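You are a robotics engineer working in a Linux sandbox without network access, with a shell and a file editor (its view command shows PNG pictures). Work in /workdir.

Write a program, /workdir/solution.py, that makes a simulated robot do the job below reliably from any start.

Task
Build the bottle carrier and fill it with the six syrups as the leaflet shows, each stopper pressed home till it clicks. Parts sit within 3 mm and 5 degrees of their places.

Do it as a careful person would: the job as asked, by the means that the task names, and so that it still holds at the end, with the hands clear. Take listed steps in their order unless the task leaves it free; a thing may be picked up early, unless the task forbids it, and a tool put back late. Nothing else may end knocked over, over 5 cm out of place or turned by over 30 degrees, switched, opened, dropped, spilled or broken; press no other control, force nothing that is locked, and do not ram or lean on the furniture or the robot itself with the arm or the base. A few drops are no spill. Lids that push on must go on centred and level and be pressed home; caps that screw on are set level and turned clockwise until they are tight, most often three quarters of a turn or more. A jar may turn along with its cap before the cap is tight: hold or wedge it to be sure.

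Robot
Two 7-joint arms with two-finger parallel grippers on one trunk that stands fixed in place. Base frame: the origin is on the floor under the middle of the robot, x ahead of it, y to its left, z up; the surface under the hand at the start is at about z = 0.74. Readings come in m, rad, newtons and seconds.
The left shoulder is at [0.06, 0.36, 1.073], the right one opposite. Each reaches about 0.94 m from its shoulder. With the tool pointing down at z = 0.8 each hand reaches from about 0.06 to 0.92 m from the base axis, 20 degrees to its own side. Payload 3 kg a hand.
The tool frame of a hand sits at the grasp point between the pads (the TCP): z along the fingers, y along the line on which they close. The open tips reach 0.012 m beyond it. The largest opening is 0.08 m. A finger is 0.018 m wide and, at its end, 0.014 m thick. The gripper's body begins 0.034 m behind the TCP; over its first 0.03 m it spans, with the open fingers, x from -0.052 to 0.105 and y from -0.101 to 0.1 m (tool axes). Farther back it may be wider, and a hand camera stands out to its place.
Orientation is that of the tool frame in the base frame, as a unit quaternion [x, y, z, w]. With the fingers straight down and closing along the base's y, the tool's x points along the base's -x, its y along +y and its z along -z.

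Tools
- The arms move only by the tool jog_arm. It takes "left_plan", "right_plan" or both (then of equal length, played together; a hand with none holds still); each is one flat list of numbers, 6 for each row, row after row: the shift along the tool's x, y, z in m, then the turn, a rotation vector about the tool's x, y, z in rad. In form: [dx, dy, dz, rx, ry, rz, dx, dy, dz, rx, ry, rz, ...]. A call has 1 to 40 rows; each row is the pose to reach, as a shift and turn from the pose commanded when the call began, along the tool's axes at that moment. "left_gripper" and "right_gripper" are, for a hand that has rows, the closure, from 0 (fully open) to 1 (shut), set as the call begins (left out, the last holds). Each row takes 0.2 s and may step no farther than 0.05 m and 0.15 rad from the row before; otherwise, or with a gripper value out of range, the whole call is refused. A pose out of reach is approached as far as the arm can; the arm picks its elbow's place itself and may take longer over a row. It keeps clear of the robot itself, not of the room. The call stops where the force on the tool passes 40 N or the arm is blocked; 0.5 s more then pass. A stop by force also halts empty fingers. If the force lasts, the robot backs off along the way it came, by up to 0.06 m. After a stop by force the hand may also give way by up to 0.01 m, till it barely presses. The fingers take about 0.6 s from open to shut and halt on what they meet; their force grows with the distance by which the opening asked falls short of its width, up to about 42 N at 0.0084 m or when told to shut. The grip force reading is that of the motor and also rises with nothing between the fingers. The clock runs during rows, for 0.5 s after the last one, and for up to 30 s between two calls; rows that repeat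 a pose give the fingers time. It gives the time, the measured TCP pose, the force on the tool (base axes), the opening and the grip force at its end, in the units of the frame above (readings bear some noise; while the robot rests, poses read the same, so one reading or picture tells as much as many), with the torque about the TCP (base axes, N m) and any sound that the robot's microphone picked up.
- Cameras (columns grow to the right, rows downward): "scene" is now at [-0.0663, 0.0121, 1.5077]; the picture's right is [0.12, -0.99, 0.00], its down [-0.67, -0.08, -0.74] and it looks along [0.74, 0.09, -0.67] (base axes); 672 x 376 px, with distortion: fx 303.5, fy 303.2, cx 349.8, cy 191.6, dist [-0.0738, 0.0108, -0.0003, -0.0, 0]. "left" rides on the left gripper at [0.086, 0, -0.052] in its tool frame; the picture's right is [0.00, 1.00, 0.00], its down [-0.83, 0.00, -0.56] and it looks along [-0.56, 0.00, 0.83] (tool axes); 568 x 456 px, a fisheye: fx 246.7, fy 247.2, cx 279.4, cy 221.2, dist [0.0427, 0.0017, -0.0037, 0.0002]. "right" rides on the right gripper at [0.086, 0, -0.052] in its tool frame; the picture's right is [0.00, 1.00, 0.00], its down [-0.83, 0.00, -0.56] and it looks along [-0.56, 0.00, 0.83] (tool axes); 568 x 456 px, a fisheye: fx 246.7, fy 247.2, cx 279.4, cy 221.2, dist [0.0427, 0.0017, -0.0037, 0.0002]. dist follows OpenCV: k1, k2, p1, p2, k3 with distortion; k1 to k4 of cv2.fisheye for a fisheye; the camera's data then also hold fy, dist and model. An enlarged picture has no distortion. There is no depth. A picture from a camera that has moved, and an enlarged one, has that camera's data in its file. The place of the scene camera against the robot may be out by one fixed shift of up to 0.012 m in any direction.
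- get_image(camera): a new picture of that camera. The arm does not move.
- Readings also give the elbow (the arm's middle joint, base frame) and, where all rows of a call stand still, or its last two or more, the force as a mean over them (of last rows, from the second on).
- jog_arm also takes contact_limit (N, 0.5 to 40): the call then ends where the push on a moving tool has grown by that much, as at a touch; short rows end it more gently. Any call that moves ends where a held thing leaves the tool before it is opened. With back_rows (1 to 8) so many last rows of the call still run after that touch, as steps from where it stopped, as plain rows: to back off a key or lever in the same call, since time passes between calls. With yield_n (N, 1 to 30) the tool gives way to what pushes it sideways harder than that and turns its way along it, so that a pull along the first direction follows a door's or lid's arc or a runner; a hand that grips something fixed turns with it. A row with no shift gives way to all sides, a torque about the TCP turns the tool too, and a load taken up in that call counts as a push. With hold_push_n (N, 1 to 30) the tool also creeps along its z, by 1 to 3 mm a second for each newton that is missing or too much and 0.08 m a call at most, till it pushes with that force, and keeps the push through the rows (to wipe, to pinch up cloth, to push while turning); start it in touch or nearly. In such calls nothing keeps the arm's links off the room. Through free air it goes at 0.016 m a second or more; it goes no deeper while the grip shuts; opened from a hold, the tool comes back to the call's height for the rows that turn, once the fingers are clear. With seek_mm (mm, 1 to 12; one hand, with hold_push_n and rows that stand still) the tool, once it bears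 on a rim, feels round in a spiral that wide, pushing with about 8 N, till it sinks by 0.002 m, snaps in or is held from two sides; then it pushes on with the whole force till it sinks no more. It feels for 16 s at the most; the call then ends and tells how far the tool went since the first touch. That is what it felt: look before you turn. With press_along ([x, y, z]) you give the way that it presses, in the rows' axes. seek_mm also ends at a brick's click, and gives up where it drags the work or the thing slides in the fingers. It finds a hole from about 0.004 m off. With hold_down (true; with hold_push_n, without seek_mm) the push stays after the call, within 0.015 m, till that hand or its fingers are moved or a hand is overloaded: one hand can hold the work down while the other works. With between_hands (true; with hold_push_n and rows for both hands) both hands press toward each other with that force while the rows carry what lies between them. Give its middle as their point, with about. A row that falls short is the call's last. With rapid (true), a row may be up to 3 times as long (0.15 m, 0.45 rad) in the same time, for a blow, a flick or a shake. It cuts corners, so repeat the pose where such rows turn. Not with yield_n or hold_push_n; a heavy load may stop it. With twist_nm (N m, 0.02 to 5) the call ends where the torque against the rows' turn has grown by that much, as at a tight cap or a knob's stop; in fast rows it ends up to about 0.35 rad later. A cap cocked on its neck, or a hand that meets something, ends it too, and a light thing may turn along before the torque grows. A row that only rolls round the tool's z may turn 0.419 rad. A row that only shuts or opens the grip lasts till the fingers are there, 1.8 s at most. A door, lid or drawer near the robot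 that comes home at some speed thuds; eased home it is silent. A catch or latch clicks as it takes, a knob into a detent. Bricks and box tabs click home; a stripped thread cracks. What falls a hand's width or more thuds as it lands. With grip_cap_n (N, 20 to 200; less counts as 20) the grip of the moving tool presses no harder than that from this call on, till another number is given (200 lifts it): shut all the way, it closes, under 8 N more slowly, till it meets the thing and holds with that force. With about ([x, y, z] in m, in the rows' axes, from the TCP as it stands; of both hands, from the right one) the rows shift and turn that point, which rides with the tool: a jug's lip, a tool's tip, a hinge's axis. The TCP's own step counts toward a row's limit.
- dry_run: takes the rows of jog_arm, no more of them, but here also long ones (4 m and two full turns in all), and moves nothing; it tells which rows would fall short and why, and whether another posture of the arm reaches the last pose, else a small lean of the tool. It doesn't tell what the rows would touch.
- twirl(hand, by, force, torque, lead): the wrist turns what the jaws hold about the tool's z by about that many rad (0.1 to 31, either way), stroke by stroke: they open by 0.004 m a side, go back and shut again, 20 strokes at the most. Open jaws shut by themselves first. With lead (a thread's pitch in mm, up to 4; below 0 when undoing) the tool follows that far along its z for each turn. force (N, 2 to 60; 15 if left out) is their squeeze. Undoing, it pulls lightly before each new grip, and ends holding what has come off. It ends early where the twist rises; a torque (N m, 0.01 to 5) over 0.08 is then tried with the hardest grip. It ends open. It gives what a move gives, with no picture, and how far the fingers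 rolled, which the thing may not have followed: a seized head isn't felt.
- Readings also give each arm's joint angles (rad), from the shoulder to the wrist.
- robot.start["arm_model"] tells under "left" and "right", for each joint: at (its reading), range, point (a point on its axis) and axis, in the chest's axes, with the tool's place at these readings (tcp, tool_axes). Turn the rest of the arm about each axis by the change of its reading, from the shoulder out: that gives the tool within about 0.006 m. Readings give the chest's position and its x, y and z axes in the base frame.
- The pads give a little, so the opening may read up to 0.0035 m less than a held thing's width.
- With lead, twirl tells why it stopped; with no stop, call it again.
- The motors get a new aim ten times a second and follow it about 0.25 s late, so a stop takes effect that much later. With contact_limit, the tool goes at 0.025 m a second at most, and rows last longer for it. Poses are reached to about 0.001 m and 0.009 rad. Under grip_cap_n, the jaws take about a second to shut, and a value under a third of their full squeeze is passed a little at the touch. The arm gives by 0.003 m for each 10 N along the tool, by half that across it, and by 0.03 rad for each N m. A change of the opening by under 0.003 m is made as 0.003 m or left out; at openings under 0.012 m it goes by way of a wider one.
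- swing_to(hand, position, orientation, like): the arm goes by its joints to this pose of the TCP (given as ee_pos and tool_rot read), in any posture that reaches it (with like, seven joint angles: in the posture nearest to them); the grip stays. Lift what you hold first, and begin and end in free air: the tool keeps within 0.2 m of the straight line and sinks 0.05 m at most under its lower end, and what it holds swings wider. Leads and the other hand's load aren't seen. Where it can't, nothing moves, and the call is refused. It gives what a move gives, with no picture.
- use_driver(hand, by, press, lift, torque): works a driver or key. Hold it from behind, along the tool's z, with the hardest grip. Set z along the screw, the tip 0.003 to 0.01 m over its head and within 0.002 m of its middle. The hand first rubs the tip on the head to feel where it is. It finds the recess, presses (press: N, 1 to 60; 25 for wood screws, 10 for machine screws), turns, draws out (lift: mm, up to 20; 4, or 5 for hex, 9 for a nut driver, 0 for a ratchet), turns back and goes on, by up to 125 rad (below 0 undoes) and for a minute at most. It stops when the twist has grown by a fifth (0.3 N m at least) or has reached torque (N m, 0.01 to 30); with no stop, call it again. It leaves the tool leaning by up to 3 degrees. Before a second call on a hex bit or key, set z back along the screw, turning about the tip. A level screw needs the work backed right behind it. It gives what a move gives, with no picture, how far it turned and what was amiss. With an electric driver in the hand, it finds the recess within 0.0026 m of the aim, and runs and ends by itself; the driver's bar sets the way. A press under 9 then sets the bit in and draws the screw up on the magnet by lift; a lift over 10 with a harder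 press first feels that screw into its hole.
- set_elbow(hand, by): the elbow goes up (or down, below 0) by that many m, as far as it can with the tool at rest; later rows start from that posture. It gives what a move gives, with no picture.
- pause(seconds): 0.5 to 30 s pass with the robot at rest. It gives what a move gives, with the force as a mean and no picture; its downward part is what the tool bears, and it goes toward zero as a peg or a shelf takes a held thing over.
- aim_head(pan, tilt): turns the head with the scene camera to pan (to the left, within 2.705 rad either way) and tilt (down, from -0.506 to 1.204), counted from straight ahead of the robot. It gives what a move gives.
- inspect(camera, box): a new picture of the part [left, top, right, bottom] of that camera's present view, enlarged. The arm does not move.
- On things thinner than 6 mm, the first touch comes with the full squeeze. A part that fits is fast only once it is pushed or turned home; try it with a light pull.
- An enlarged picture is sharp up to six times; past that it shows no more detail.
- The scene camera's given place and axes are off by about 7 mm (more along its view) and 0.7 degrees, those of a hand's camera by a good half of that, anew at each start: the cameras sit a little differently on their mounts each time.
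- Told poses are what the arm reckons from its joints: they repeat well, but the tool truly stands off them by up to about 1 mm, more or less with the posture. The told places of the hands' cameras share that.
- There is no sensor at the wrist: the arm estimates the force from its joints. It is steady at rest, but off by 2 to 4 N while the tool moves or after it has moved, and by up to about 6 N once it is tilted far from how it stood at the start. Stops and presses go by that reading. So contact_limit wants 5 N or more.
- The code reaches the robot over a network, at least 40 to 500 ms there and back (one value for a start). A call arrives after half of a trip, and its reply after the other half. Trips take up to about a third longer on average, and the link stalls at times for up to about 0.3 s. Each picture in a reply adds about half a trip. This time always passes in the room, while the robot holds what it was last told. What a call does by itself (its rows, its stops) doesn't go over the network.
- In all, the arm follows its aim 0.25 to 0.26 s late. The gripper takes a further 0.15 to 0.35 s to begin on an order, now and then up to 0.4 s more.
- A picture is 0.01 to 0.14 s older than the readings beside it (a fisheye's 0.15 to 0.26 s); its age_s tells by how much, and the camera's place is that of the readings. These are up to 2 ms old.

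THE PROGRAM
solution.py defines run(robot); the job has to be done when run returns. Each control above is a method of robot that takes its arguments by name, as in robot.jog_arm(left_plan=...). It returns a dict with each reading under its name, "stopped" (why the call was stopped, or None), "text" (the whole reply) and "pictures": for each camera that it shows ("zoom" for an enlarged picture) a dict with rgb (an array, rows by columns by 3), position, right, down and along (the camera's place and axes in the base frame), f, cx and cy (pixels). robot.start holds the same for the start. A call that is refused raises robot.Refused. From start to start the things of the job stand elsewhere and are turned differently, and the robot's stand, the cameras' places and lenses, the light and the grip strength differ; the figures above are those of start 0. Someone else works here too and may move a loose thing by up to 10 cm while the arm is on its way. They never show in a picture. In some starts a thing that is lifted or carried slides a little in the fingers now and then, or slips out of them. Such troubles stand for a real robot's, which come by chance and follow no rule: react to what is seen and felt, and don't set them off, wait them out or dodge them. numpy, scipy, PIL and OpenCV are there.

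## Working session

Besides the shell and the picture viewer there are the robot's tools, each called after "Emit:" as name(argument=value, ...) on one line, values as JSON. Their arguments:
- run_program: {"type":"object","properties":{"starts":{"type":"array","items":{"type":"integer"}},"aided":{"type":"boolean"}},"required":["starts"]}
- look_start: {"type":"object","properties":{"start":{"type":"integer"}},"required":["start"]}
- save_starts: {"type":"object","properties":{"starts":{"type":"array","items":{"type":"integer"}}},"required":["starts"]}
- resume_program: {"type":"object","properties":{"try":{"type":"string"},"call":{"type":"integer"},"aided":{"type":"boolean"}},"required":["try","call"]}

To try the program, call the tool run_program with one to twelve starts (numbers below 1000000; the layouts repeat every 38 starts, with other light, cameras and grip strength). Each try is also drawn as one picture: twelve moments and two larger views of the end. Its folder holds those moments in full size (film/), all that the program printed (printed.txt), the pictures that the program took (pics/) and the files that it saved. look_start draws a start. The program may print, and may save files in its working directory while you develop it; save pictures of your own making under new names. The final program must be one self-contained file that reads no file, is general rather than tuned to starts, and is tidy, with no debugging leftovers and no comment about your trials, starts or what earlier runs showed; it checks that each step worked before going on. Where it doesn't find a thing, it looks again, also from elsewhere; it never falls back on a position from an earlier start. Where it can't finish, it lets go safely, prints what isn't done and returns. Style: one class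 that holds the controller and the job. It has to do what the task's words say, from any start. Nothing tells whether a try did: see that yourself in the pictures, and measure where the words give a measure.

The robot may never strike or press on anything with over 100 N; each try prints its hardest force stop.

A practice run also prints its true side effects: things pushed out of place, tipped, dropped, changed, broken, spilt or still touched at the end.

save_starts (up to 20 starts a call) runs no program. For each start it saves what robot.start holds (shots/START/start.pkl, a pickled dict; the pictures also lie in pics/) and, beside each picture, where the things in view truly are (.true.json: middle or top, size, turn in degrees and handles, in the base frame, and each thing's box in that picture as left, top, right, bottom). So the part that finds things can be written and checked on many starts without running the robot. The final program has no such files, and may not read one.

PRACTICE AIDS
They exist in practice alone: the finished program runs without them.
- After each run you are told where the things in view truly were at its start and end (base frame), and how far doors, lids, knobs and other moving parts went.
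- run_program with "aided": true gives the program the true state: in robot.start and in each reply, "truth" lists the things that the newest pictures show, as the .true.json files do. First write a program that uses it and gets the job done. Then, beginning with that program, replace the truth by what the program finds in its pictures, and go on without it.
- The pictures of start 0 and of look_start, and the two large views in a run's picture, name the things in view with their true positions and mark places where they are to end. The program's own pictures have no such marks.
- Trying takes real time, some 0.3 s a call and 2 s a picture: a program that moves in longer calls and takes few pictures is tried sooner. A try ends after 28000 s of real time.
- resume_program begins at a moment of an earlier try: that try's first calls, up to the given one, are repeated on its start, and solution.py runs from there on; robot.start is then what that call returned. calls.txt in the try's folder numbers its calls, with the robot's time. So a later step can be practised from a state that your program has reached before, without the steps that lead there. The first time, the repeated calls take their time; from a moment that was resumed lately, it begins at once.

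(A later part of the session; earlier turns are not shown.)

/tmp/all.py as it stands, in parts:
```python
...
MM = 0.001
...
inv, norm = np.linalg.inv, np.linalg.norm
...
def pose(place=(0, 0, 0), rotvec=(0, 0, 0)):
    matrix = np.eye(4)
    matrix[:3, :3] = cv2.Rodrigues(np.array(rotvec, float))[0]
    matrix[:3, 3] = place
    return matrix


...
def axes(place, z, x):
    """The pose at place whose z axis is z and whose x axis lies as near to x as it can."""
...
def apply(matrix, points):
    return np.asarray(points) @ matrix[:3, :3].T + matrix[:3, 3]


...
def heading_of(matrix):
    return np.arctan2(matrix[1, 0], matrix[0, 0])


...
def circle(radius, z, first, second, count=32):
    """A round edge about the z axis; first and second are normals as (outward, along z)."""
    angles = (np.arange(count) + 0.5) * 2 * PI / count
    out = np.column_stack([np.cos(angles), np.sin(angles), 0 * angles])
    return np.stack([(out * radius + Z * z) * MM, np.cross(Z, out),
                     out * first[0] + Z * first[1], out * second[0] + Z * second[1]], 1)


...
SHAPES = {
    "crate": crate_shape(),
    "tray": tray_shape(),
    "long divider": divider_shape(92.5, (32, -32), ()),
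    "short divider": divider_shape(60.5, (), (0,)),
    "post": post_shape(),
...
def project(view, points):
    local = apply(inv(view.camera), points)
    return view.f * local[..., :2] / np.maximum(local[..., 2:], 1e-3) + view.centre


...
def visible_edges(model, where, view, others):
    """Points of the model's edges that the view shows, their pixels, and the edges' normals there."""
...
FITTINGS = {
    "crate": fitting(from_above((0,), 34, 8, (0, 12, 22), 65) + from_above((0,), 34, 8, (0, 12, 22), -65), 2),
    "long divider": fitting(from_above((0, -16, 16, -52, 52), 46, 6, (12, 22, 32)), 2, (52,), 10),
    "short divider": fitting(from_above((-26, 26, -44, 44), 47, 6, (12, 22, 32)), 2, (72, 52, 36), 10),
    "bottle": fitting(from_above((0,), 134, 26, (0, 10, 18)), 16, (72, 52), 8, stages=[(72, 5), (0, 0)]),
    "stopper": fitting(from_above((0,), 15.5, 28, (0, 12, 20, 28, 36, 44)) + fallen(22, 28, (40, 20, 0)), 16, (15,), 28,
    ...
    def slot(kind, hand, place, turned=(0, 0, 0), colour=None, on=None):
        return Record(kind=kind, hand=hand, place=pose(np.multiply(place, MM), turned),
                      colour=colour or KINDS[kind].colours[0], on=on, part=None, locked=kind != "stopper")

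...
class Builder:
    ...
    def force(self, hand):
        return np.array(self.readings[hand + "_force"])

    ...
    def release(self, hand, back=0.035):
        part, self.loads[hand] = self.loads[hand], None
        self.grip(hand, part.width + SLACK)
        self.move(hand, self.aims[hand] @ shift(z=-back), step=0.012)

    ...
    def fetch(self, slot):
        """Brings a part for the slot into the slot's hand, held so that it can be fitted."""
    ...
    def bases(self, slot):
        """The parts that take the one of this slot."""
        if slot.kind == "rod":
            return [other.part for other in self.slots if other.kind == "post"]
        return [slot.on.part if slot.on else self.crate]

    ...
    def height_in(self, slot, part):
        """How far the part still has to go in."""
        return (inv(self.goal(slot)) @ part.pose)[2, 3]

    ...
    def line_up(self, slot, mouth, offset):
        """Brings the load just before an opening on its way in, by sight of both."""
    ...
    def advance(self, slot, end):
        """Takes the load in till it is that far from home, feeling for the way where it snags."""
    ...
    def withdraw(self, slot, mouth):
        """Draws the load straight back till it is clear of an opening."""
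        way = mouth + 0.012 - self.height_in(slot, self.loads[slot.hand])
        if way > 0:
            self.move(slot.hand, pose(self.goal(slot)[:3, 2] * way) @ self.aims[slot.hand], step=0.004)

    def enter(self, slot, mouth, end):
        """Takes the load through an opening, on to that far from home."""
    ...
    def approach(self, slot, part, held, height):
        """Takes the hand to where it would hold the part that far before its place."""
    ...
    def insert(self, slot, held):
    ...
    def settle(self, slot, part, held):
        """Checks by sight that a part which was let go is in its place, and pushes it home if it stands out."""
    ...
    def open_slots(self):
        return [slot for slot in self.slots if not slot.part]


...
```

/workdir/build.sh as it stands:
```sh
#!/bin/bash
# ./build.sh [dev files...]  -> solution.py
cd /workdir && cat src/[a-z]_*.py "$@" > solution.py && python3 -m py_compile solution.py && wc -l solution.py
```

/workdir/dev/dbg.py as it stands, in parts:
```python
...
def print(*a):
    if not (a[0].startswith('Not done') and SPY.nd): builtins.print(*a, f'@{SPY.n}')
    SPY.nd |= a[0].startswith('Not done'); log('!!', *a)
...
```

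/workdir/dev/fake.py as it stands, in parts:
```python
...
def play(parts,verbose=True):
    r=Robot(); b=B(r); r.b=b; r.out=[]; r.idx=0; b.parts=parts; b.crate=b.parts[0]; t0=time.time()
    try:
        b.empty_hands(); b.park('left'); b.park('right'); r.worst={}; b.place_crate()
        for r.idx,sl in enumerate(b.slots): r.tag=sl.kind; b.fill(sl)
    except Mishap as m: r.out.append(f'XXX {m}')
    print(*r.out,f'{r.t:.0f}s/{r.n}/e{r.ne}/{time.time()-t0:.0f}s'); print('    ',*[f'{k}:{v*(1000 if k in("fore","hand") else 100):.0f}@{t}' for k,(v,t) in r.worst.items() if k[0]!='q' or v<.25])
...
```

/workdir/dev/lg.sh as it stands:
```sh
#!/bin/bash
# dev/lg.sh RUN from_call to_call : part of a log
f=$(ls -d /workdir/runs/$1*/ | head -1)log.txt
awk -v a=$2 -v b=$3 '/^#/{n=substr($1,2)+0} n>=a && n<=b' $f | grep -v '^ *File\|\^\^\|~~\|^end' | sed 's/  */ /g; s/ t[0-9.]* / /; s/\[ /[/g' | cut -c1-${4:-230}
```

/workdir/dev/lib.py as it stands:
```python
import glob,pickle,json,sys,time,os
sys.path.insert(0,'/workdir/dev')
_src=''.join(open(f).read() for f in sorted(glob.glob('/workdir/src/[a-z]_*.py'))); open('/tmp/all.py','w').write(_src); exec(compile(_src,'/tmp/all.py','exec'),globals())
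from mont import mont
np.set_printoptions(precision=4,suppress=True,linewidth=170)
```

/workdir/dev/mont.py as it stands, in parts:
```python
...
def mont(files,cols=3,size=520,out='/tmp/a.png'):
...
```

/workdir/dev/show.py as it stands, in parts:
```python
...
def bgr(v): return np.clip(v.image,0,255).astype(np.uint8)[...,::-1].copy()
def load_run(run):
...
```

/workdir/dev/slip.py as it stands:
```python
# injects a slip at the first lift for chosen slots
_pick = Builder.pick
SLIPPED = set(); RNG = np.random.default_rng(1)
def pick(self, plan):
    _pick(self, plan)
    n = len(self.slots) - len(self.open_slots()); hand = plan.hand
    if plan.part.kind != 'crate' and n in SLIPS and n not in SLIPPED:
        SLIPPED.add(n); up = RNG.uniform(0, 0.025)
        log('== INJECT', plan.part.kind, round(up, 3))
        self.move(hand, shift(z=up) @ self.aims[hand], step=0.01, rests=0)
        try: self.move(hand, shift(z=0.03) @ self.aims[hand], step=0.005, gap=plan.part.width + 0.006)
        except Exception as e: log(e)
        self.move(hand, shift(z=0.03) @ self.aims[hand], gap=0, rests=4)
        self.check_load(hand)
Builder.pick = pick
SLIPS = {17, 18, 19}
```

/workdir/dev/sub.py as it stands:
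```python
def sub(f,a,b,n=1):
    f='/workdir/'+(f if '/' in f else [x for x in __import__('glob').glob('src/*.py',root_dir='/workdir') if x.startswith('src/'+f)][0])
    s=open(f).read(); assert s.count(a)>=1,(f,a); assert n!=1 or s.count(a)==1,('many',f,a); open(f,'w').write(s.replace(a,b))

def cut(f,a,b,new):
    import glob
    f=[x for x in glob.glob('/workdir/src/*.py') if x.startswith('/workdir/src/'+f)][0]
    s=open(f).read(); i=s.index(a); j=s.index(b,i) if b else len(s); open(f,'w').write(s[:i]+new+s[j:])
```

```bash
cd /workdir && cat dev/fits.py; python3 - <<'E'
import sys; sys.path.insert(0,'/workdir/dev')
from show import *
d,view=load_run('028_start49'); F=d['fits']
# tip against far hole for each observation
last={}
for i,f in enumerate(F):
    if i<70: continue
    if f['kind']=='rod' and f['pivot'] is not None: rod=f['where']; ri=i; n=0
    if f['kind']=='post':
        n+=1; h=apply(f['where'],(0,0,.218)); 
        if n in(1,3):
            l=apply(inv(rod),h); off=h-apply(rod,(0,0,l[2]))
            print(f"{ri} c{d['views'][f['views'][0]]['call']} dir{(rod[:3,2]*1000).round()[[0,2]]} near" if n==1 else ' far',(h*1000).round(1),(off*1000).round(1)[[0,2]],f"z{l[2]*1000:.0f} yaw{np.degrees(heading_of(f['where'])):.1f}",end='' if n==1 else '\n')
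E
```

```text
# python3 dev/fits.py RUN cols size fit[,fit..] ... : overlays of the logged fits (groups share views)
from show import *
d,view=load_run(sys.argv[1]); ims=[]
for grp in sys.argv[4:]:
    fs=[d['fits'][int(i)] for i in grp.split(',')]
    for i in fs[0]['views'][-2:]:
        v=view(i); im=bgr(v)
        for f,col in zip(fs,((255,0,255),(0,255,255),(0,0,255))):
            _,px,_=visible_edges(SHAPES[f['kind']],f['where'],v,[f['others']] if f['others'] is not None else [])
            for a,b in px: cv2.circle(im,(int(round(a*16)),int(round(b*16))),16,col,-1,cv2.LINE_AA,4)
        cv2.putText(im,f"{grp} v{i}",(3,16),0,0.6,(255,255,0),1); ims.append(im)
mont(ims,int(sys.argv[2]),int(sys.argv[3]))
77 c769 dir[10.  2.] near [645.6  21.2 967.7] [0.2 2.3] z-28 yaw90.4 far [646.  225.7 967. ] [2.7 2. ] z-233 yaw-89.5
86 c773 dir[1. 4.] near [645.7  20.7 967.9] [0.5 0.4] z-11 yaw90.2 far [646.4 225.1 967.1] [1.4 0.4] z-216 yaw-89.4
95 c779 dir[ 2. 10.] near [645.2  22.9 966.9] [-0.3 -0.8] z191 yaw90.0 far [645.8 224.6 965.6] [ 0.8 -0.1] z-11 yaw-89.1
104 c783 dir[1. 7.] near [645.5  20.3 966.8] [ 0.6 -0.7] z197 yaw89.8 far [646.6 224.7 965.3] [ 2.  -0.8] z-7 yaw-89.0
113 c788 dir[0. 6.] near [645.9  20.3 966.5] [-0.7  0.3] z204 yaw89.5 far [647.3 228.3 965.6] [0.9 0.6] z-4 yaw-88.7
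122 c792 dir[1. 6.] near [645.5  18.1 966.7] [-0.2  0.6] z192 yaw89.4 far [646.5 224.3 965.3] [1.  0.5] z-14 yaw-88.7
131 c796 dir[-8.  2.] near [645.6  23.7 966.8] [0.3 0.6] z193 yaw89.2 far [647.  224.4 965.4] [ 0.1 -0.4] z-7 yaw-88.8
140 c801 dir[-9. -2.] near [645.9  22.7 966.8] [-0.1  0.6] z201 yaw89.2 far [647.5 227.8 965.3] [-0.4 -1.3] z-4 yaw-88.6
149 c805 dir[-7. -6.] near [645.4  16.5 966.4] [0.9 0.3] z196 yaw88.8 far [647.1 224.4 965.4] [ 1.1 -2.1] z-12 yaw-88.7
158 c809 dir[-7.  4.] near [645.9  21.8 966.6] [1.  0.4] z195 yaw88.7 far [647.1 224.5 965.3] [ 0.8 -0.1] z-8 yaw-88.7
167 c814 dir[-5. -6.] near [645.6  20.9 966.7] [0.5 0.4] z205 yaw88.7 far [647.9 226.9 965.3] [ 1.7 -2.2] z-1 yaw-88.5
176 c818 dir[-4.  4.] near [645.9  20.6 966.6] [1.  0.6] z188 yaw88.5 far [647.3 224.6 965.3] [1.7 0.1] z-16 yaw-88.5
185 c822 dir[-9. 13.] near [647.4  23.4 967.1] [-0.   0.7] z193 yaw88.3 far [647.1 225.4 965.7] [-2.2  2. ] z-9 yaw-88.5
194 c826 dir[-0. 12.] near [649.   22.7 967.2] [-0.1  0.1] z195 yaw88.4 far [647.1 225.  965.4] [-2.1  0.6] z-7 yaw-88.4
203 c831 dir[-3.  7.] near [649.2  21.5 967.3] [-0.2 -0.1] z202 yaw88.4 far [647.5 227.9 965.4] [-2.5 -0.5] z-4 yaw-88.4
212 c835 dir[-1. 12.] near [648.1  18.  967.2] [-0.5 -0.4] z193 yaw88.2 far [647.  224.6 965.4] [-1.7  0.3] z-14 yaw-88.5
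221 c839 dir[7. 6.] near [645.6  21.5 966.8] [ 0.2 -0.7] z196 yaw88.3 far [646.9 224.8 965.2] [ 3.  -1.1] z-7 yaw-88.5
230 c843 dir[-9.  5.] near [645.6  20.3 966.7] [ 0.7 -0.6] z198 yaw88.0 far [647.6 224.5 965.3] [ 0.8 -0.9] z-6 yaw-88.5
239 c848 dir[-5. -1.] near [645.3  20.  966.4] [ 0.9 -0.1] z206 yaw87.9 far [647.1 224.8 965.2] [ 1.6 -1.6] z2 yaw-88.5
250 c910 dir[-10.  10.] near [645.6  21.  967.6] [1.9 2.5] z-29 yaw88.2 far [646.7 224.6 966. ] [1. 3.] z-232 yaw-88.4
259 c914 dir[-9. 11.] near [645.6  21.4 967.7] [-0.5  1.2] z-12 yaw88.2 far [647.7 223.6 965.5] [-0.2  1.2] z-215 yaw-88.3
268 c920 dir[-0.  1.] near [646.5  21.1 967.2] [ 0.8 -0.8] z193 yaw88.1 far [645.4 227.7 967.5] [-0.4 -0.3] z-14 yaw-88.5
277 c924 dir[16. -6.] near [646.4  20.9 966.9] [ 0.9 -1.1] z197 yaw88.2 far [644.8 228.  967.2] [ 2.6 -2. ] z-10 yaw-88.8
286 c929 dir[15. -1.] near [648.4  22.7 967.2] [0.  0.3] z201 yaw88.2 far [645.6 230.9 967.2] [0.4 0.2] z-7 yaw-89.0
295 c933 dir[11.  3.] near [647.6  18.3 967.1] [-0.1  0.5] z194 yaw88.1 far [644.5 228.4 967.3] [-1.   1.4] z-16 yaw-89.4
304 c937 dir[ 9. -8.] near [647.3  24.  967.1] [ 0.3 -0.1] z194 yaw88.0 far [644.5 228.1 967.6] [-0.7 -1.3] z-10 yaw-89.5
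313 c941 dir[  9. -11.] near [647.4  24.5 967.1] [ 0.3 -0.2] z194 yaw88.0 far [645.1 227.4 967.1] [-0.  -2.3] z-9 yaw-89.3
322 c945 dir[ 18. -13.] near [647.3  24.3 967. ] [ 0.7 -0.4] z195 yaw87.9 far [645.  227.7 967.2] [ 2.  -2.7] z-9 yaw-89.4
331 c950 dir[12. -4.] near [648.3  23.8 966.9] [0.2 0. ] z200 yaw88.1 far [645.2 230.9 967. ] [-0.5 -0.8] z-7 yaw-89.4
340 c954 dir[ 14. -13.] near [647.3  17.8 966.8] [ 0.3 -0.2] z195 yaw88.0 far [644.7 228.  967. ] [ 0.6 -2.8] z-15 yaw-89.4
349 c958 dir[ 19. -12.] near [646.6  22.1 966.9] [ 0.7 -0.2] z195 yaw87.9 far [644.7 227.9 967.3] [ 2.7 -2.3] z-10 yaw-89.6
358 c963 dir[11.  0.] near [647.8  23.8 967. ] [0.1 0.2] z200 yaw88.0 far [644.9 231.4 967.2] [-0.5  0.5] z-8 yaw-89.5
367 c967 dir[5. 3.] near [646.6  18.  966.6] [-0.   0.5] z195 yaw87.9 far [644.7 228.1 967. ] [-0.8  1.4] z-15 yaw-89.4
376 c971 dir[ 17. -12.] near [647.2  22.8 966.8] [ 0.4 -0.1] z194 yaw87.9 far [644.4 227.8 967.2] [ 1.  -2.3] z-11 yaw-89.5
385 c975 dir[ 14. -11.] near [647.8  23.5 966.9] [ 0.5 -0.2] z194 yaw87.1 far [644.4 228.1 967.4] [ 0. -2.] z-10 yaw-89.6
394 c980 dir[  8. -10.] near [649.4  24.1 967.1] [0.3 0. ] z200 yaw87.3 far [644.5 231.5 967.3] [-2.9 -1.8] z-8 yaw-89.4
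403 c984 dir[ 7. -7.] near [649.5  18.4 967.4] [0.  0.3] z194 yaw87.3 far [644.8 228.2 967.3] [-3.2 -1.4] z-16 yaw-89.5
412 c988 dir[21. -2.] near [649.   23.3 966.9] [ 0.5 -0.3] z195 yaw87.7 far [644.2 228.8 967.4] [-0.1 -0.2] z-11 yaw-89.3
421 c993 dir[15.  6.] near [648.4  23.  967.1] [-0.   0.5] z201 yaw87.7 far [645.  232.1 967.5] [-0.4  2. ] z-8 yaw-89.5
432 c1055 dir[19.  2.] near [645.9  21.8 967.3] [-2.2  0.9] z-27 yaw88.0 far [645.9 226.1 966.2] [1.6 0.1] z-232 yaw-89.3
441 c1059 dir[8. 3.] near [646.1  21.  967.4] [ 2.3 -0.3] z-11 yaw87.9 far [646.2 225.7 966.8] [ 4.1 -0.3] z-216 yaw-89.1
450 c1063 dir[1. 5.] near [646.2  21.2 967.3] [0.6 0.1] z-12 yaw88.0 far [646.4 225.4 966.2] [1.1 0.1] z-216 yaw-88.9
459 c1069 dir[2. 6.] near [645.9  20.4 966.5] [ 0.1 -0.8] z193 yaw87.8 far [646.5 225.4 965.5] [ 1.  -0.6] z-11 yaw-88.8
468 c1073 dir[1. 3.] near [646.1  20.5 966.7] [ 0.5 -0.4] z198 yaw87.9 far [646.7 225.1 965.4] [ 1.2 -1.1] z-7 yaw-88.8
478 c1085 dir[0. 8.] near [646.7  19.6 966.6] [-0.2 -0.4] z215 yaw88.3 far [646.7 225.6 965.6] [-0.1  0.2] z9 yaw-88.6
484 c1090 dir[1. 7.] near [646.8  19.2 966.6] [-0.1 -0.2] z228 yaw88.4 far [646.7 225.5 965.4] [0.1 0. ] z22 yaw-88.7
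```

```bash
cd /workdir/dev && cat > /tmp/v.py <<'E'
import sys; sys.path.insert(0,'/workdir/dev')
from show import *
d,view=load_run('028_start49'); F=d['fits']; ims=[]
for i in map(int,sys.argv[1:]):
    rod=F[i]; post=[f for f in F[i:i+6] if f['kind']=='post'][2]
    for vi in rod['views'][::2]:
        v=view(vi); im=bgr(v); c=project(v,apply(post['where'],(0,0,.218))); R=v.f*0.03/norm(v.camera[:3,3]-apply(post['where'],(0,0,.218))); s=200/R
        M=np.array([[s,0,200-s*c[0]],[0,s,200-s*c[1]]]); im=cv2.warpAffine(im,M,(400,400),flags=cv2.INTER_CUBIC)
        for f,col in ((rod,(255,0,255)),(post,(0,255,255))):
            _,px,_=visible_edges(SHAPES[f['kind']],f['where'],v,[f['others']])
            for a,b in px@M[:,:2].T+M[:,2]: cv2.circle(im,(int(a),int(b)),1,col,-1)
        cv2.putText(im,f"{i} v{vi}",(3,16),0,0.6,(255,255,0),1); ims.append(im)
mont(ims,4,400)
E
python3 /tmp/v.py 104 113 131 140 459 468
```

```text
(no output)
```

View /tmp/a.png

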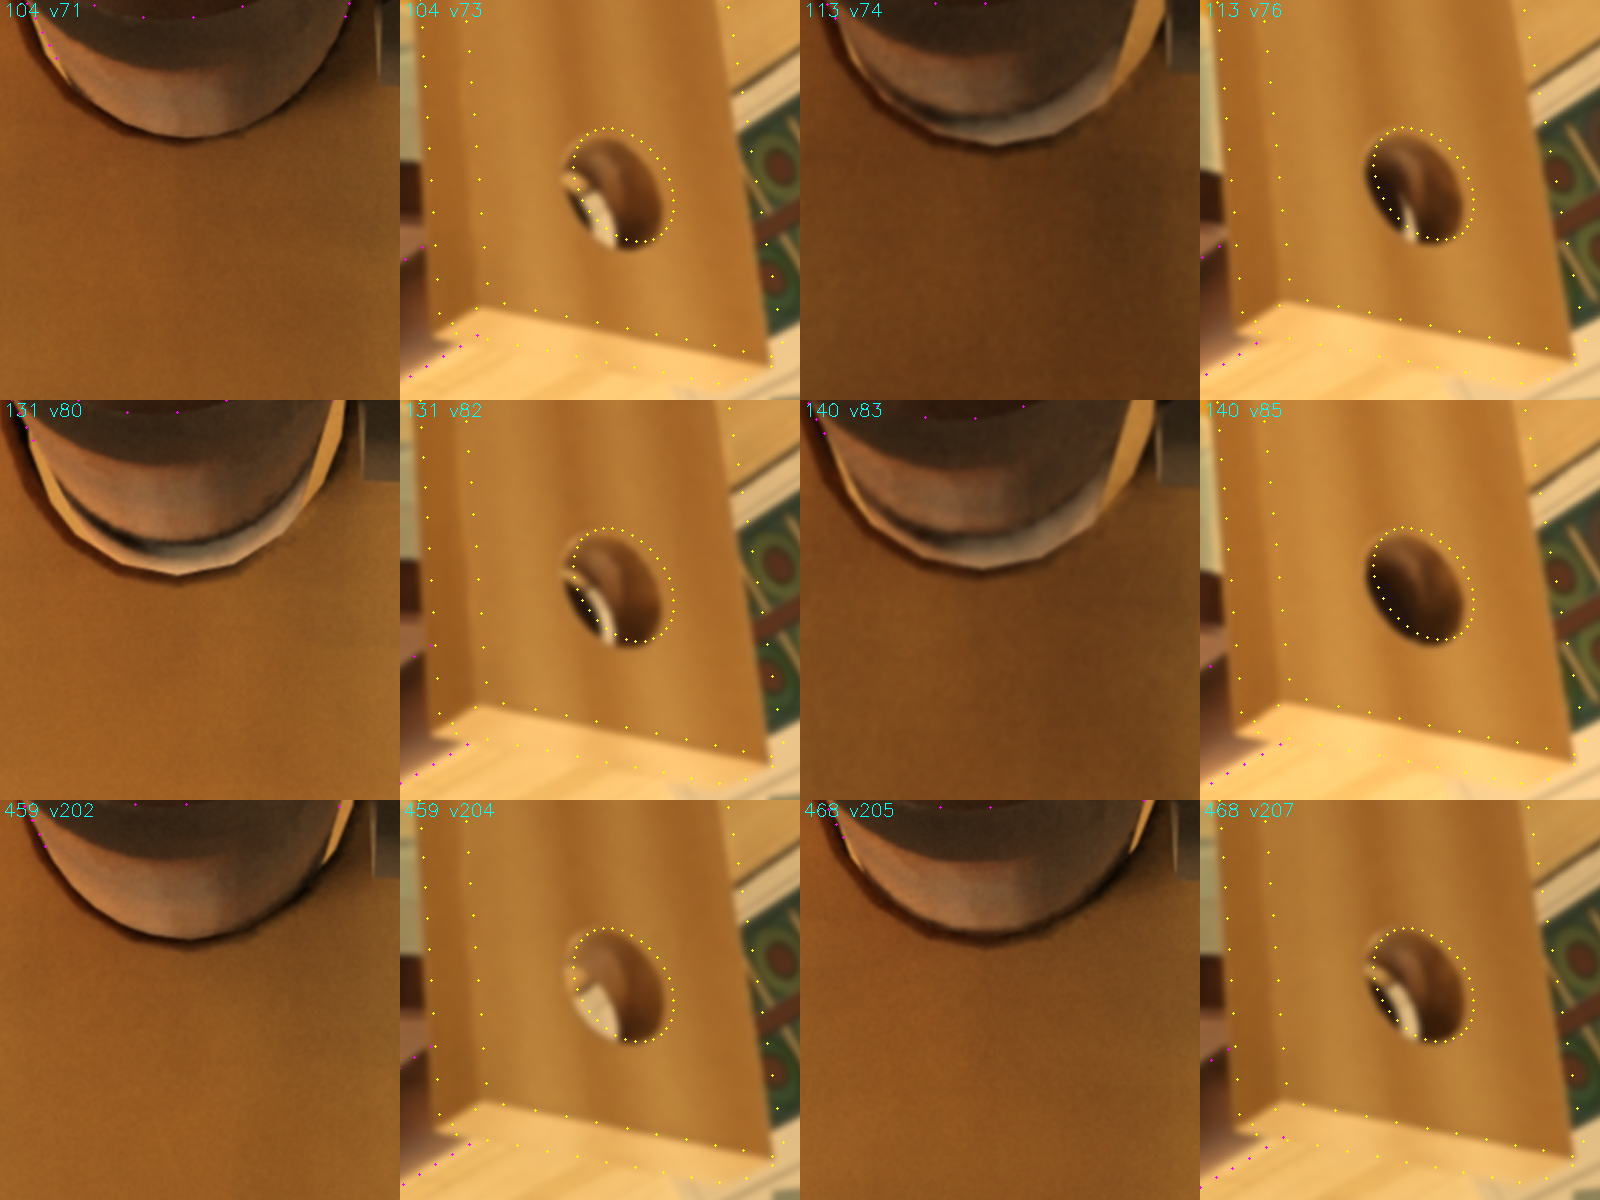

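```bash
cd /workdir && for f in runs/0{19,20,21,22,23,28}_*/log.txt; do echo -n "$(basename $(dirname $f)): "; awk '/^== insert.*rod/{on=1} /^== (press|survey|put_down)/{on=0} on && /^#.* r n(1[0-9]|2[0-9]|3[0-9]|40) .*cl/{ if ($0 ~ /TOUCH/) printf "T"; else printf "."} /^!!/{if(on)printf "!"} END{print ""}' $f; done; dev/lg.sh 028_start49 1050 1100 170 | grep -v "set_elbow\|fit" | cut -c1-150
```

```text
019_start0: 
019_start10: ...
019_start15: ...
019_start3: ...
020_start10: ...
021_start1: ...
021_start2: ...
021_start4: ...
021_start5: 
021_start6: 
021_start7: ..TT.
022_start46: ...
022_start47: ...
022_start49: ...
022_start5: ..T.
022_start50: 
022_start51: 
022_start52: ...
022_start6: ...
023_start0: 
028_start49: ..TTTTT!..TTTTT!...
#1051 l n2 [0.5217 0.3562 1.074] F[0.0 -0.3 1.7] g79.9/0.0 
#1052 r n27 [0.6537 -0.2434 0.9948] F[-1.0 -1.8 -1.4] g14.6/43.0 
#1054 r n2 [0.653 -0.2437 0.9672] F[-0.4 -2.1 -1.6] g14.6/43.7 
#1058 r n6 [0.6459 -0.2286 0.9688] F[0.5 -1.1 -1.4] g14.6/43.2 {'cl': 7}
#1062 r n2 [0.6459 -0.2286 0.9687] F[0.6 -1.2 -1.4] g14.6/43.1 {'cl': 7}
#1066 r n1 [0.6459 -0.2286 0.9687] F[0.6 -1.3 -1.5] g14.6/42.7 
#1067 r n40 [0.6463 -0.1047 0.9686] F[-0.2 -1.1 -1.4] g14.6/43.0 {'cl': 7}
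#1068 r n25 [0.6459 -0.0241 0.9678] F[-1.5 -1.7 -1.9] g14.6/43.1 {'cl': 7}
#1072 r n2 [0.6456 -0.0199 0.9675] F[-0.6 -1.4 -0.7] g14.6/42.6 {'cl': 7}
#1076 r n1 [0.6466 -0.0198 0.9666] F[-0.3 -1.3 0.5] g14.6/43.4 
#1077 r n17 [0.6465 -0.0025 0.9668] F[-1.5 -1.9 -1.8] g14.6/43.1 {'cl': 7}
#1078 r n5 [0.6465 -0.0025 0.9669] F[-1.4 -1.9 -1.6] g24.8/0.0 {'g': 0.69}
#1079 r n4 [0.6468 -0.0115 0.9998] F[-2.0 -1.7 -0.4] g24.8/0.1 
== watch @1079 left
error True [0.1 -0.1 14. ][-2. -2. -0.]
== press @1080 rod rod 
#1081 r n5 [0.6464 -0.0398 0.9963] F[-0.4 -2.0 -2.3] g0.0/33.8 {'g': 1.0}
#1082 r n9 [0.6465 -0.0317 0.9673] F[0.2 -3.0 -1.4] g0.0/33.1 {'cl': 8}
#1083 r n13 [0.6468 -0.0115 0.967] F[-1.2 -2.7 0.0] g0.0/33.6 {'cl': 12}
#1084 r n6 [0.6468 -0.0417 1.0006] F[-0.7 -0.9 -1.1] g0.0/33.2 
== watch @1084 left
error True [0.2 -0.1 1.2][-1. -2. -0.]
== press @1085 rod rod 
#1086 r n5 [0.6468 -0.0276 0.9952] F[-1.3 -1.7 -1.2] g0.0/33.6 {'g': 1.0}
#1087 r n9 [0.6468 -0.0194 0.9666] F[-1.6 -3.2 0.0] g0.0/33.0 {'cl': 8}
#1088 r n11 [0.6465 -0.0105 0.9671] F[0.3 -3.9 -0.6] g0.0/33.2 {'cl': 12}
#1089 r n5 [0.6473 -0.0292 1.0005] F[-1.4 -2.1 0.5] g0.0/33.1 
== watch @1089 left
error True [0.2 -0.1 0. ][-1. -2. -0.]
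#1091 l n1 [0.5214 0.3559 1.0797] F[0.4 -1.3 1.0] g79.9/0.0 
#1092 r n2 [0.6469 -0.0295 1.0797] F[-0.9 -2.3 -3.0] g0.0/34.0 
#1093 l n14 [0.5206 0.4797 1.1001] F[1.2 -2.6 4.7] g79.9/0.1 
#1095 l n2 [0.5201 0.4803 1.1] F[0.3 -1.0 3.2] g79.9/0.0 
#1096 r n17 [0.5194 -0.4794 1.1006] F[-2.0 -1.3 -0.1] g0.0/33.6 
#1098 r n2 [0.5205 -0.4805 1.0998] F[-1.7 -0.3 -1.0] g0.0/33.2 
TRUE po1.3 pe1.4 sh0.0 po1.0 pe1.0 sh0.0 lo0.0 ro1.4 bo1.0 bo1.2 bo0.0 bo1.4 bo2.2[-0.8 -2. -0. ] bo1.0
```

```bash
cd /workdir && for r in 022_start46 022_start47 021_start4; do grep -A1 -B2 "^== insert.*bottle" runs/$r/log.txt | grep -o "F\[[^]]*\]" | awk '{printf "%s ",$3} END{print ""}'; done; dev/lg.sh 028_start49 846 848 170 | grep -v fit; dev/lg.sh 028_start49 925 995 170 | grep TOUCH | cut -c1-70; for r in 021_start7 022_start5; do awk '/^== insert.*rod/{on=1} on' runs/$r/log.txt | grep "r n1[0-9] .*cl" | cut -c1-110| head -4; done
```

```text
0.4] -3.9] -3.3] -0.1] -4.5] -5.1] -0.1] -4.6] -2.2] 0.5] -4.6] -4.8] 1.4] -4.4] -4.4] 1.6] -5.3] -4.2] 
-0.2] -6.5] -4.4] -1.0] -6.2] -4.8] -0.7] -6.7] -5.6] -0.2] -6.5] -4.6] 0.4] -5.7] -5.7] 0.4] -5.7] -6.0] 
2.8] -5.5] -2.5] 2.2] -2.9] -2.1] 2.8] -4.1] -0.6] 2.1] -3.0] -3.1] 2.5] -5.3] -2.1] 1.1] -5.5] -4.9] 
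#846 r n1 [0.6434 -0.0209 0.9667] F[-1.2 -0.9 -0.7] g14.6/42.4 
#847 r n18 [0.6442 -0.0119 0.9667] F[-0.9 -1.7 0.0] g14.6/43.1 {'cl': 7} stopped in row 14 (right hand): TOUCH
#928 r n17 [0.6489 -0.0135 0.9736] F[-1.3 -4.6 0.0] g14.6/42.9 {'cl': 
#949 r n17 [0.6486 -0.0137 0.9734] F[-2.7 -4.8 1.2] g14.6/43.2 {'cl': 
#962 r n17 [0.6482 -0.0134 0.9735] F[-1.2 -4.8 2.3] g14.6/43.0 {'cl': 
#979 r n17 [0.6495 -0.0134 0.9734] F[-2.9 -5.0 -0.9] g14.6/43.0 {'cl':
#992 r n18 [0.649 -0.013 0.9735] F[-1.2 -4.8 -1.9] g14.6/43.3 {'cl': 7
#675 t1177.1 r n18 [0.6945 -0.0827 0.9662] F[1.2 1.5 1.4] g14.8/30.2 {'cl': 7} stopped in row 14 (right hand):
#688 t1188.6 r n18 [0.6949 -0.0859 0.9665] F[-0.5 -2.9 1.5] g14.8/30.1 {'cl': 7} stopped in row 13 (right hand
#701 t1200.7 r n17 [0.6932 -0.0738 0.9676] F[-1.8 -0.6 0.5] g14.8/29.7 {'cl': 7}
#707 t1212.1 r n13 [0.6947 -0.0841 0.9655] F[-0.4 1.1 0.7] g0.0/23.3 {'cl': 12}
#652 t1104.6 r n17 [0.6445 -0.0267 0.9678] F[1.2 -0.8 0.0] g14.9/43.0 {'cl': 7} stopped in row 12 (right hand)
#665 t1116.8 r n17 [0.6421 -0.0166 0.9665] F[0.6 -1.6 3.2] g14.9/42.9 {'cl': 7}
#671 t1127.6 r n11 [0.6431 -0.0279 0.9665] F[0.9 -0.8 0.0] g0.0/33.0 {'cl': 12}
#676 t1136.9 r n12 [0.6437 -0.026 0.9667] F[1.1 0.1 0.5] g0.0/33.6 {'cl': 12}
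```

```bash
cd /workdir && python3 - <<'E'
import sys; sys.path.insert(0,'/workdir/dev')
from sub import sub,cut
sub('g', '''end or -2 * MM, 7)''', '''end or -2 * MM, 11 if slot.kind == "rod" else 7)''')
sub('e', '''[(0, 0, 0), (0, 0, 1.5), (0, 0, -1.5), (0, 1.5, 0), (0, -1.5, 0)]''', '''[(0, 0, 0), (0, 2, 0.7), (0, -2, -0.7), (0, -1, 1.5), (0, 1, -1.5)]''')
E
python3 dev/res.py 022_start49; EXTRA=dev/slip.py python3 dev/res.py 022_start49 440 "b.build()"
```

```text
{39: 0, 55: 0, 84: 1, 115: 2, 148: 3, 177: 4, 202: 5, 226: 6, 251: 7, 277: 8, 302: 9, 325: 10, 348: 11, 371: 12, 394: 13, 415: 14, 440: 15, 467: 16, 513: 17, 562: 18, 586: 19}
1743 solution.py
022_start49 440
```

```bash
cd /workdir && cat > dev/_probe.py <<'E'
def probe(b):
    sl = b.open_slots()[0]; held = b.fetch(sl); part = b.loads['right']; ft = FITTINGS['rod']
    b.approach(sl, part, held, ft.mouths[0] + 0.02); b.enter(sl, *ft.stages[0]); mouth, end = ft.stages[1]
    for a in [(0,0),(2,0),(-2,0),(0,1.5),(0,-1.5),(3.5,0),(-3.5,0),(0,0),(2,.7),(-2,-.7),(-1,1.5),(1,-1.5),(5,0),(-5,0),(0,0)]:
        b.line_up(sl, mouth, np.array([a[0],0,a[1]])*MM)
        h = apply(b.bases(sl)[1].pose,(0,0,.218)); off = apply(part.pose,(0,0,0))-h
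        ok = b.advance(sl, end)
        print(f"aim {a} tip {(off*1000).round(1)} {ok} h{b.height_in(sl,part)*1000:.1f} F{b.force('right')} crate {(b.crate.pose[:2,3]*1000).round(1)}")
        b.withdraw(sl, mouth)
    b.enter(sl, mouth, end); b.release('right'); b.settle(sl, part, held)
E
EXTRA=dev/_probe.py python3 dev/res.py 022_start49 586 "probe(b)"
```

```text
1737 solution.py
022_start49 586
```

Emit:
resume_program(try="022_start49", call=586, aided=true)

```text
start 49: the program ran to its end; ended at 1394 s after 286 calls; force stops 0; side effects: none; picture: runs/029_start49/film.png
truly, at the start (base frame, m): carrier crate middle [0.769, 0.086, 0.77], turned -19.0 degrees; handle post middle [0.778, -0.219, 0.762], turned -1.0 degrees; locking peg middle [0.613, -0.191, 0.761], turned -91.0 degrees; short divider middle [0.668, -0.064, 0.78], turned -1.0 degrees; handle post middle [0.749, -0.403, 0.746], turned 172.0 degrees; locking peg middle [0.612, -0.276, 0.761], turned -91.0 degrees; short divider middle [0.824, -0.067, 0.78], turned -1.0 degrees; long divider middle [0.775, -0.106, 0.78], turned -1.0 degrees; handle rod middle [0.774, -0.147, 0.764], turned -1.0 degrees; raspberry syrup bottle middle [0.611, 0.519, 0.826], turned -88.0 degrees; raspberry syrup bottle middle [0.791, 0.526, 0.826], turned -88.0 degrees; quince syrup bottle middle [0.701, 0.523, 0.826], turned -88.0 degrees; quince syrup bottle middle [0.704, 0.428, 0.826], turned -88.0 degrees; mint syrup bottle middle [0.794, 0.431, 0.826], turned -88.0 degrees; mint syrup bottle middle [0.615, 0.424, 0.826], turned -88.0 degrees; cork stopper middle [0.612, 0.349, 0.758], turned -88.0 degrees
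truly, at the end (base frame, m): carrier crate middle [0.65, 0.14, 0.77], turned -88.0 degrees; handle post middle [0.646, 0.243, 0.868], turned 91.0 degrees; locking peg middle [0.646, 0.262, 0.778], turned 92.0 degrees; short divider middle [0.649, 0.172, 0.784], turned 2.0 degrees; handle post middle [0.654, 0.036, 0.868], turned -89.0 degrees; locking peg middle [0.655, 0.017, 0.778], turned -89.0 degrees; short divider middle [0.651, 0.107, 0.784], turned 2.0 degrees; long divider middle [0.65, 0.14, 0.784], turned 92.0 degrees; handle rod middle [0.65, 0.14, 0.965], turned 92.0 degrees; raspberry syrup bottle middle [0.681, 0.205, 0.83], turned -154.0 degrees; raspberry syrup bottle middle [0.616, 0.202, 0.83], turned -154.0 degrees; quince syrup bottle middle [0.682, 0.141, 0.83], turned -108.0 degrees; quince syrup bottle middle [0.619, 0.138, 0.83], turned -131.0 degrees; mint syrup bottle middle [0.621, 0.074, 0.83], turned -132.0 degrees; mint syrup bottle middle [0.685, 0.077, 0.83], turned -109.0 degrees; cork stopper middle [0.682, 0.141, 0.913], turned -109.0 degrees
aim (0, 0) tip [ 0.2 -7.4 -0.4] True h11.9 F[ 0.3 -0.8  0.2] crate [645.2 123.5] @621
aim (2, 0) tip [ 2.3 -8.1  1.2] False h25.3 F[-1.6 -4.4  1.3] crate [645.  123.6] @634
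aim (-2, 0) tip [-1.4 -6.7 -0.5] False h25.6 F[-0.8 -2.4  0.4] crate [645.6 125.6] @647
aim (0, 1.5) tip [-0.7 -6.2  1.5] True h12.4 F[-1.  -2.4 -0.7] crate [645.6 125.5] @657
aim (0, -1.5) tip [ 0.2 -6.6 -1.4] False h25.1 F[-1.1 -5.7 -1.5] crate [645.3 126. ] @670
aim (3.5, 0) tip [ 1.3 -6.2  0.8] False h24.8 F[-3.7 -4.9 -1.3] crate [649.5 128.5] @691
aim (-3.5, 0) tip [-4.7 -6.2  0.1] True h12.0 F[-1.1 -2.2 -1. ] crate [649.7 128.5] @701
aim (0, 0) tip [ 0.3 -7.4  0.4] False h26.1 F[ 0.  -2.   0.4] crate [649.  131.7] @714
aim (2, 0.7) tip [ 1.8 -6.9  0.1] False h24.9 F[ 0.8 -5.5 -1.7] crate [649.1 131.9] @727
aim (-2, -0.7) tip [-0.7 -6.9 -0.1] False h24.9 F[ 1.6 -1.9  0. ] crate [649.7 134.4] @744
aim (-1, 1.5) tip [-2.8 -7.1  0.7] True h11.9 F[ 0.2 -2.2 -4. ] crate [649.4 134. ] @754
aim (1, -1.5) tip [ 0.6 -6.6 -0.7] False h26.1 F[-0.8 -1.3 -1.6] crate [649.2 137.5] @767
aim (5, 0) tip [  0.6 -13.9  -1.1] False h25.0 F[-3.1 -6.4  1.2] crate [651.3 136.9] @791
aim (-5, 0) tip [-3.  -6.6  0.6] True h13.2 F[ 4.2 -1.6 -1.9] crate [651.3 136.7] @805
aim (0, 0) tip [-1.3 -7.1  0.4] False h25.0 F[ 0.4 -2.9 -1.4] crate [650.1 138.4] @818
```

```bash
cd /workdir && python3 - <<'E'
import sys; sys.path.insert(0,'/workdir/dev')
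from sub import sub,cut
sub('g', '''end or -2 * MM, 11 if slot.kind == "rod" else 7)''', '''end or -2 * MM, 8 if slot.kind == "rod" else 7)''')
sub('e', '''[(0, 0, 0), (0, 2, 0.7), (0, -2, -0.7), (0, -1, 1.5), (0, 1, -1.5)], [(235''', '''[(0, 2.4 * k, k) for k in (0, -1, 1, -1.8, 1.8)] + [(0, 1, -1.5), (0, -1, 1.5)],
                   [(235''')
E
sed -n '/^# For each kind: the grasps/,/^def variants/p' src/e_grasps.py; cat > dev/_probe.py <<'E'
def probe(b):
    sl = b.open_slots()[0]; held = b.fetch(sl); part = b.loads['right']; ft = FITTINGS['rod']
    b.approach(sl, part, held, ft.mouths[0] + 0.02); b.enter(sl, *ft.stages[0]); mouth, end = ft.stages[1]
    for a in [(0,0),(-2.4,1),(2.4,-1),(-2.4,1),(-4.3,1.8),(-2.4,1),(0,0),(-2.4,1),(-4.3,1.8),(-2.4,1)]:
        b.line_up(sl, mouth, np.array([a[0],0,a[1]])*MM)
        h = apply(b.bases(sl)[1].pose,(0,0,.218)); off = apply(part.pose,(0,0,0))-h
        ok = b.advance(sl, end)
        print(f"aim {a} tip {(off*1000).round(1)} {ok} h{b.height_in(sl,part)*1000:.1f} F{b.force('right')} crate {(b.crate.pose[:2,3]*1000).round(1)}")
        b.withdraw(sl, mouth)
    b.enter(sl, mouth, end); b.release('right'); b.settle(sl, part, held)
E
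EXTRA=dev/_probe.py python3 dev/res.py 022_start49 586 "probe(b)"
```

```text
# For each kind: the grasps with which it can be fitted, its symmetry, how far from home it enters
# each opening on its way (mm), the push that it may take (N), the grasps with which it can be
# handed over, and the cradle that it may lie in. A long part can't be rubbed into its opening, so
# it is aimed at one spot after another (mm outward, sideways and up); the socket of a post is
# bevelled on its inner side only.
FITTINGS = {
    "crate": fitting(from_above((0,), 34, 8, (0, 12, 22), 65) + from_above((0,), 34, 8, (0, 12, 22), -65), 2),
    "long divider": fitting(from_above((0, -16, 16, -52, 52), 46, 6, (12, 22, 32)), 2, (52,), 10),
    "short divider": fitting(from_above((-26, 26, -44, 44), 47, 6, (12, 22, 32)), 2, (72, 52, 36), 10),
    "bottle": fitting(from_above((0,), 134, 26, (0, 10, 18)), 16, (72, 52), 8, stages=[(72, 5), (0, 0)]),
    "stopper": fitting(from_above((0,), 15.5, 28, (0, 12, 20, 28, 36, 44)) + fallen(22, 28, (40, 20, 0)), 16, (15,), 28,
                       (), cylinder(17, (0, 7.5))),
    "post": fitting(from_beside((205, 195), (10, 5.2), 50, (20, 14)), 2, (52,), 10,
                    from_beside((120, 140, 100, 160, 80, 60), (5.2,), 50, (0, -12, 12, -24), (1, -1)),
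                    aims=[(out, 0, 0) for out in (-1.1, -1.9, -0.4, -2.7, -1.2, 0.4)]),
    "peg": fitting(from_beside((41,), (14, 8, 4.2), 18, (27, 23)), 24, (20, 12), 12,
                   from_beside((8,), (14, 8), 8, (0,), (1, -1)), block((5, 17), (-14, 14), (21, 47))),
    "rod": fitting(from_beside((238,), (14, 7), 16, (16,)), 24, (235, 27), 8, (),
                   union(block((0, 20), (-14, 14), (29, 41)), block((0, 20), (-14, 14), (209, 221))),
                   [(0, 2.4 * k, k) for k in (0, -1, 1, -1.8, 1.8)] + [(0, 1, -1.5), (0, -1, 1.5)],
                   [(235, 35), (27, ROD_LEFT / MM)]),
}
# The grasps with which a part that has fallen awkwardly can at least be moved.
RESCUES = {"stopper": fallen(22, 28, (20, 0, -20)) + fallen(5, 18, (-25, -45, -70, -90)) + by_its_ends(29, (7, 4)),
           "peg": by_its_ends(48, (7, 4, 2)) + from_beside((34, 41, 27), (7, 4, 2), 18, (0,)) + from_beside((8, 2), (7, 3), 8, (0,))}


def variants(kind, where):
1738 solution.py
022_start49 586
```

Emit:
resume_program(try="022_start49", call=586, aided=true)

```text
start 49: the program ran to its end; ended at 1371 s after 297 calls; force stops 0; side effects: carrier handle is still touched; picture: runs/030_start49/film.png
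truly, at the start (base frame, m): carrier crate middle [0.769, 0.086, 0.77], turned -19.0 degrees; handle post middle [0.778, -0.219, 0.762], turned -1.0 degrees; locking peg middle [0.613, -0.191, 0.761], turned -91.0 degrees; short divider middle [0.668, -0.064, 0.78], turned -1.0 degrees; handle post middle [0.749, -0.403, 0.746], turned 172.0 degrees; locking peg middle [0.612, -0.276, 0.761], turned -91.0 degrees; short divider middle [0.824, -0.067, 0.78], turned -1.0 degrees; long divider middle [0.775, -0.106, 0.78], turned -1.0 degrees; handle rod middle [0.774, -0.147, 0.764], turned -1.0 degrees; raspberry syrup bottle middle [0.611, 0.519, 0.826], turned -88.0 degrees; raspberry syrup bottle middle [0.791, 0.526, 0.826], turned -88.0 degrees; quince syrup bottle middle [0.701, 0.523, 0.826], turned -88.0 degrees; quince syrup bottle middle [0.704, 0.428, 0.826], turned -88.0 degrees; mint syrup bottle middle [0.794, 0.431, 0.826], turned -88.0 degrees; mint syrup bottle middle [0.615, 0.424, 0.826], turned -88.0 degrees; cork stopper middle [0.612, 0.349, 0.758], turned -88.0 degrees
truly, at the end (base frame, m): carrier crate middle [0.627, 0.118, 0.77], turned -98.0 degrees; handle post middle [0.641, 0.22, 0.868], turned 82.0 degrees; locking peg middle [0.644, 0.239, 0.778], turned 82.0 degrees; short divider middle [0.631, 0.149, 0.784], turned -8.0 degrees; handle post middle [0.614, 0.013, 0.869], turned -87.0 degrees; locking peg middle [0.611, -0.004, 0.778], turned -100.0 degrees; short divider middle [0.623, 0.086, 0.784], turned -8.0 degrees; long divider middle [0.627, 0.118, 0.784], turned 82.0 degrees; handle rod middle [0.624, 0.081, 0.966], turned 82.0 degrees; raspberry syrup bottle middle [0.669, 0.177, 0.83], turned -164.0 degrees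; raspberry syrup bottle middle [0.604, 0.185, 0.83], turned -163.0 degrees; quince syrup bottle middle [0.659, 0.113, 0.83], turned -118.0 degrees; quince syrup bottle middle [0.596, 0.121, 0.83], turned -140.0 degrees; mint syrup bottle middle [0.588, 0.058, 0.83], turned -142.0 degrees; mint syrup bottle middle [0.651, 0.05, 0.83], turned -119.0 degrees; cork stopper middle [0.659, 0.113, 0.913], turned -119.0 degrees
aim (0, 0) tip [-0.9 -7.1 -0.5] True h12.2 F[-0.7 -2.3  0.4] crate [645.3 123.2] @626
aim (-2.4, 1) tip [-2.1 -6.7  1.2] True h12.3 F[ 0.  -0.7 -0.9] crate [645.3 123.3] @636
aim (2.4, -1) tip [-0.3 -7.   0.1] True h12.9 F[-4.9 -4.   1.3] crate [644.8 123.1] @654
aim (-2.4, 1) tip [-1.1 -7.6 -0. ] True h12.4 F[-0.7 -2.4 -1.8] crate [645.8 123.3] @664
aim (-4.3, 1.8) tip [-2.1 -7.2  0.5] False h25.5 F[ 1.7 -3.6 -3.7] crate [645.5 123.3] @681
aim (-2.4, 1) tip [-2.1 -7.6 -0.1] False h25.8 F[ 2.7 -2.3 -4.3] crate [644.3 123. ] @694
aim (0, 0) tip [-1.  -7.   1.1] False h23.8 F[ 2.  -2.3 -3.3] crate [643.2 123.1] @707
aim (-2.4, 1) tip [-3.1 -7.3 -1.6] False h25.9 F[ 2.3 -2.7 -4.1] crate [641.  122.9] @724
aim (-4.3, 1.8) tip [-6.2 -6.   0.6] False h25.6 F[-1.  -3.1 -6.9] crate [632.5 119. ] @745
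aim (-2.4, 1) tip [-2.5 -6.1  1.4] False h26.1 F[ 1.3 -6.3 -5.8] crate [630.6 118.8] @766
obe(b)
    ~~~~~^^^
  File "solution.py", line 1726, in probe
    b.enter(sl, mouth, end); b.release('right'); b.settle(sl, part, held)
    ~~~~~~~^^^^^^^^^^^^^^^^
  File "solution.py", line 1456, in enter
    raise Mishap(f"the {slot.kind} does not go in")
<run_path>.Mishap: the rod does not go in
```

```bash
cd /workdir && python3 - <<'E'
import sys; sys.path.insert(0,'/workdir/dev')
from sub import sub,cut
sub('g', '''            lead = part.pose[:3, 3] - self.tool''', '''            if slot.kind == "rod" and mouth < FITTINGS["rod"].mouths[0]:
                wanted = axes(wanted[:3, 3], self.fulcrum(slot) - wanted[:3, 3], wanted[:3, 0])
            lead = part.pose[:3, 3] - self.tool''')
sub('g', '''    def matching(self''', '''    def fulcrum(self, slot):
        """Where the rod passes the near post when that stands in the middle of its play."""
        hole = apply(inv(self.crate.pose) @ self.bases(slot)[0].pose, ROD_HOLE)
        return apply(self.crate.pose, hole * (1, 0, 1))

    def matching(self''')
sub('g', '''near, far = (apply(other.part.pose, (0, 0, 0.218)) for other in self.slots if other.kind == "post")''', '''near, far = (apply(post.pose, ROD_HOLE) for post in self.bases(slot))''')
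sub('e', 'ROD_LEFT = 0.012\n', 'ROD_LEFT = 0.012\nROD_HOLE = (0, 0, 0.218)\n')
E
sed -i 's/for a in \[(0,0),.*\]:/for a in [(0,0),(-2.4,1),(2.4,-1),(-2.4,1),(-4.3,1.8),(-2.4,1),(0,0),(4.3,-1.8),(1,1.5),(-1,-1.5),(-2.4,1),(0,0)]:/' dev/_probe.py; EXTRA=dev/_probe.py python3 dev/res.py 022_start49 586 "probe(b)"
```

```text
1746 solution.py
022_start49 586
```

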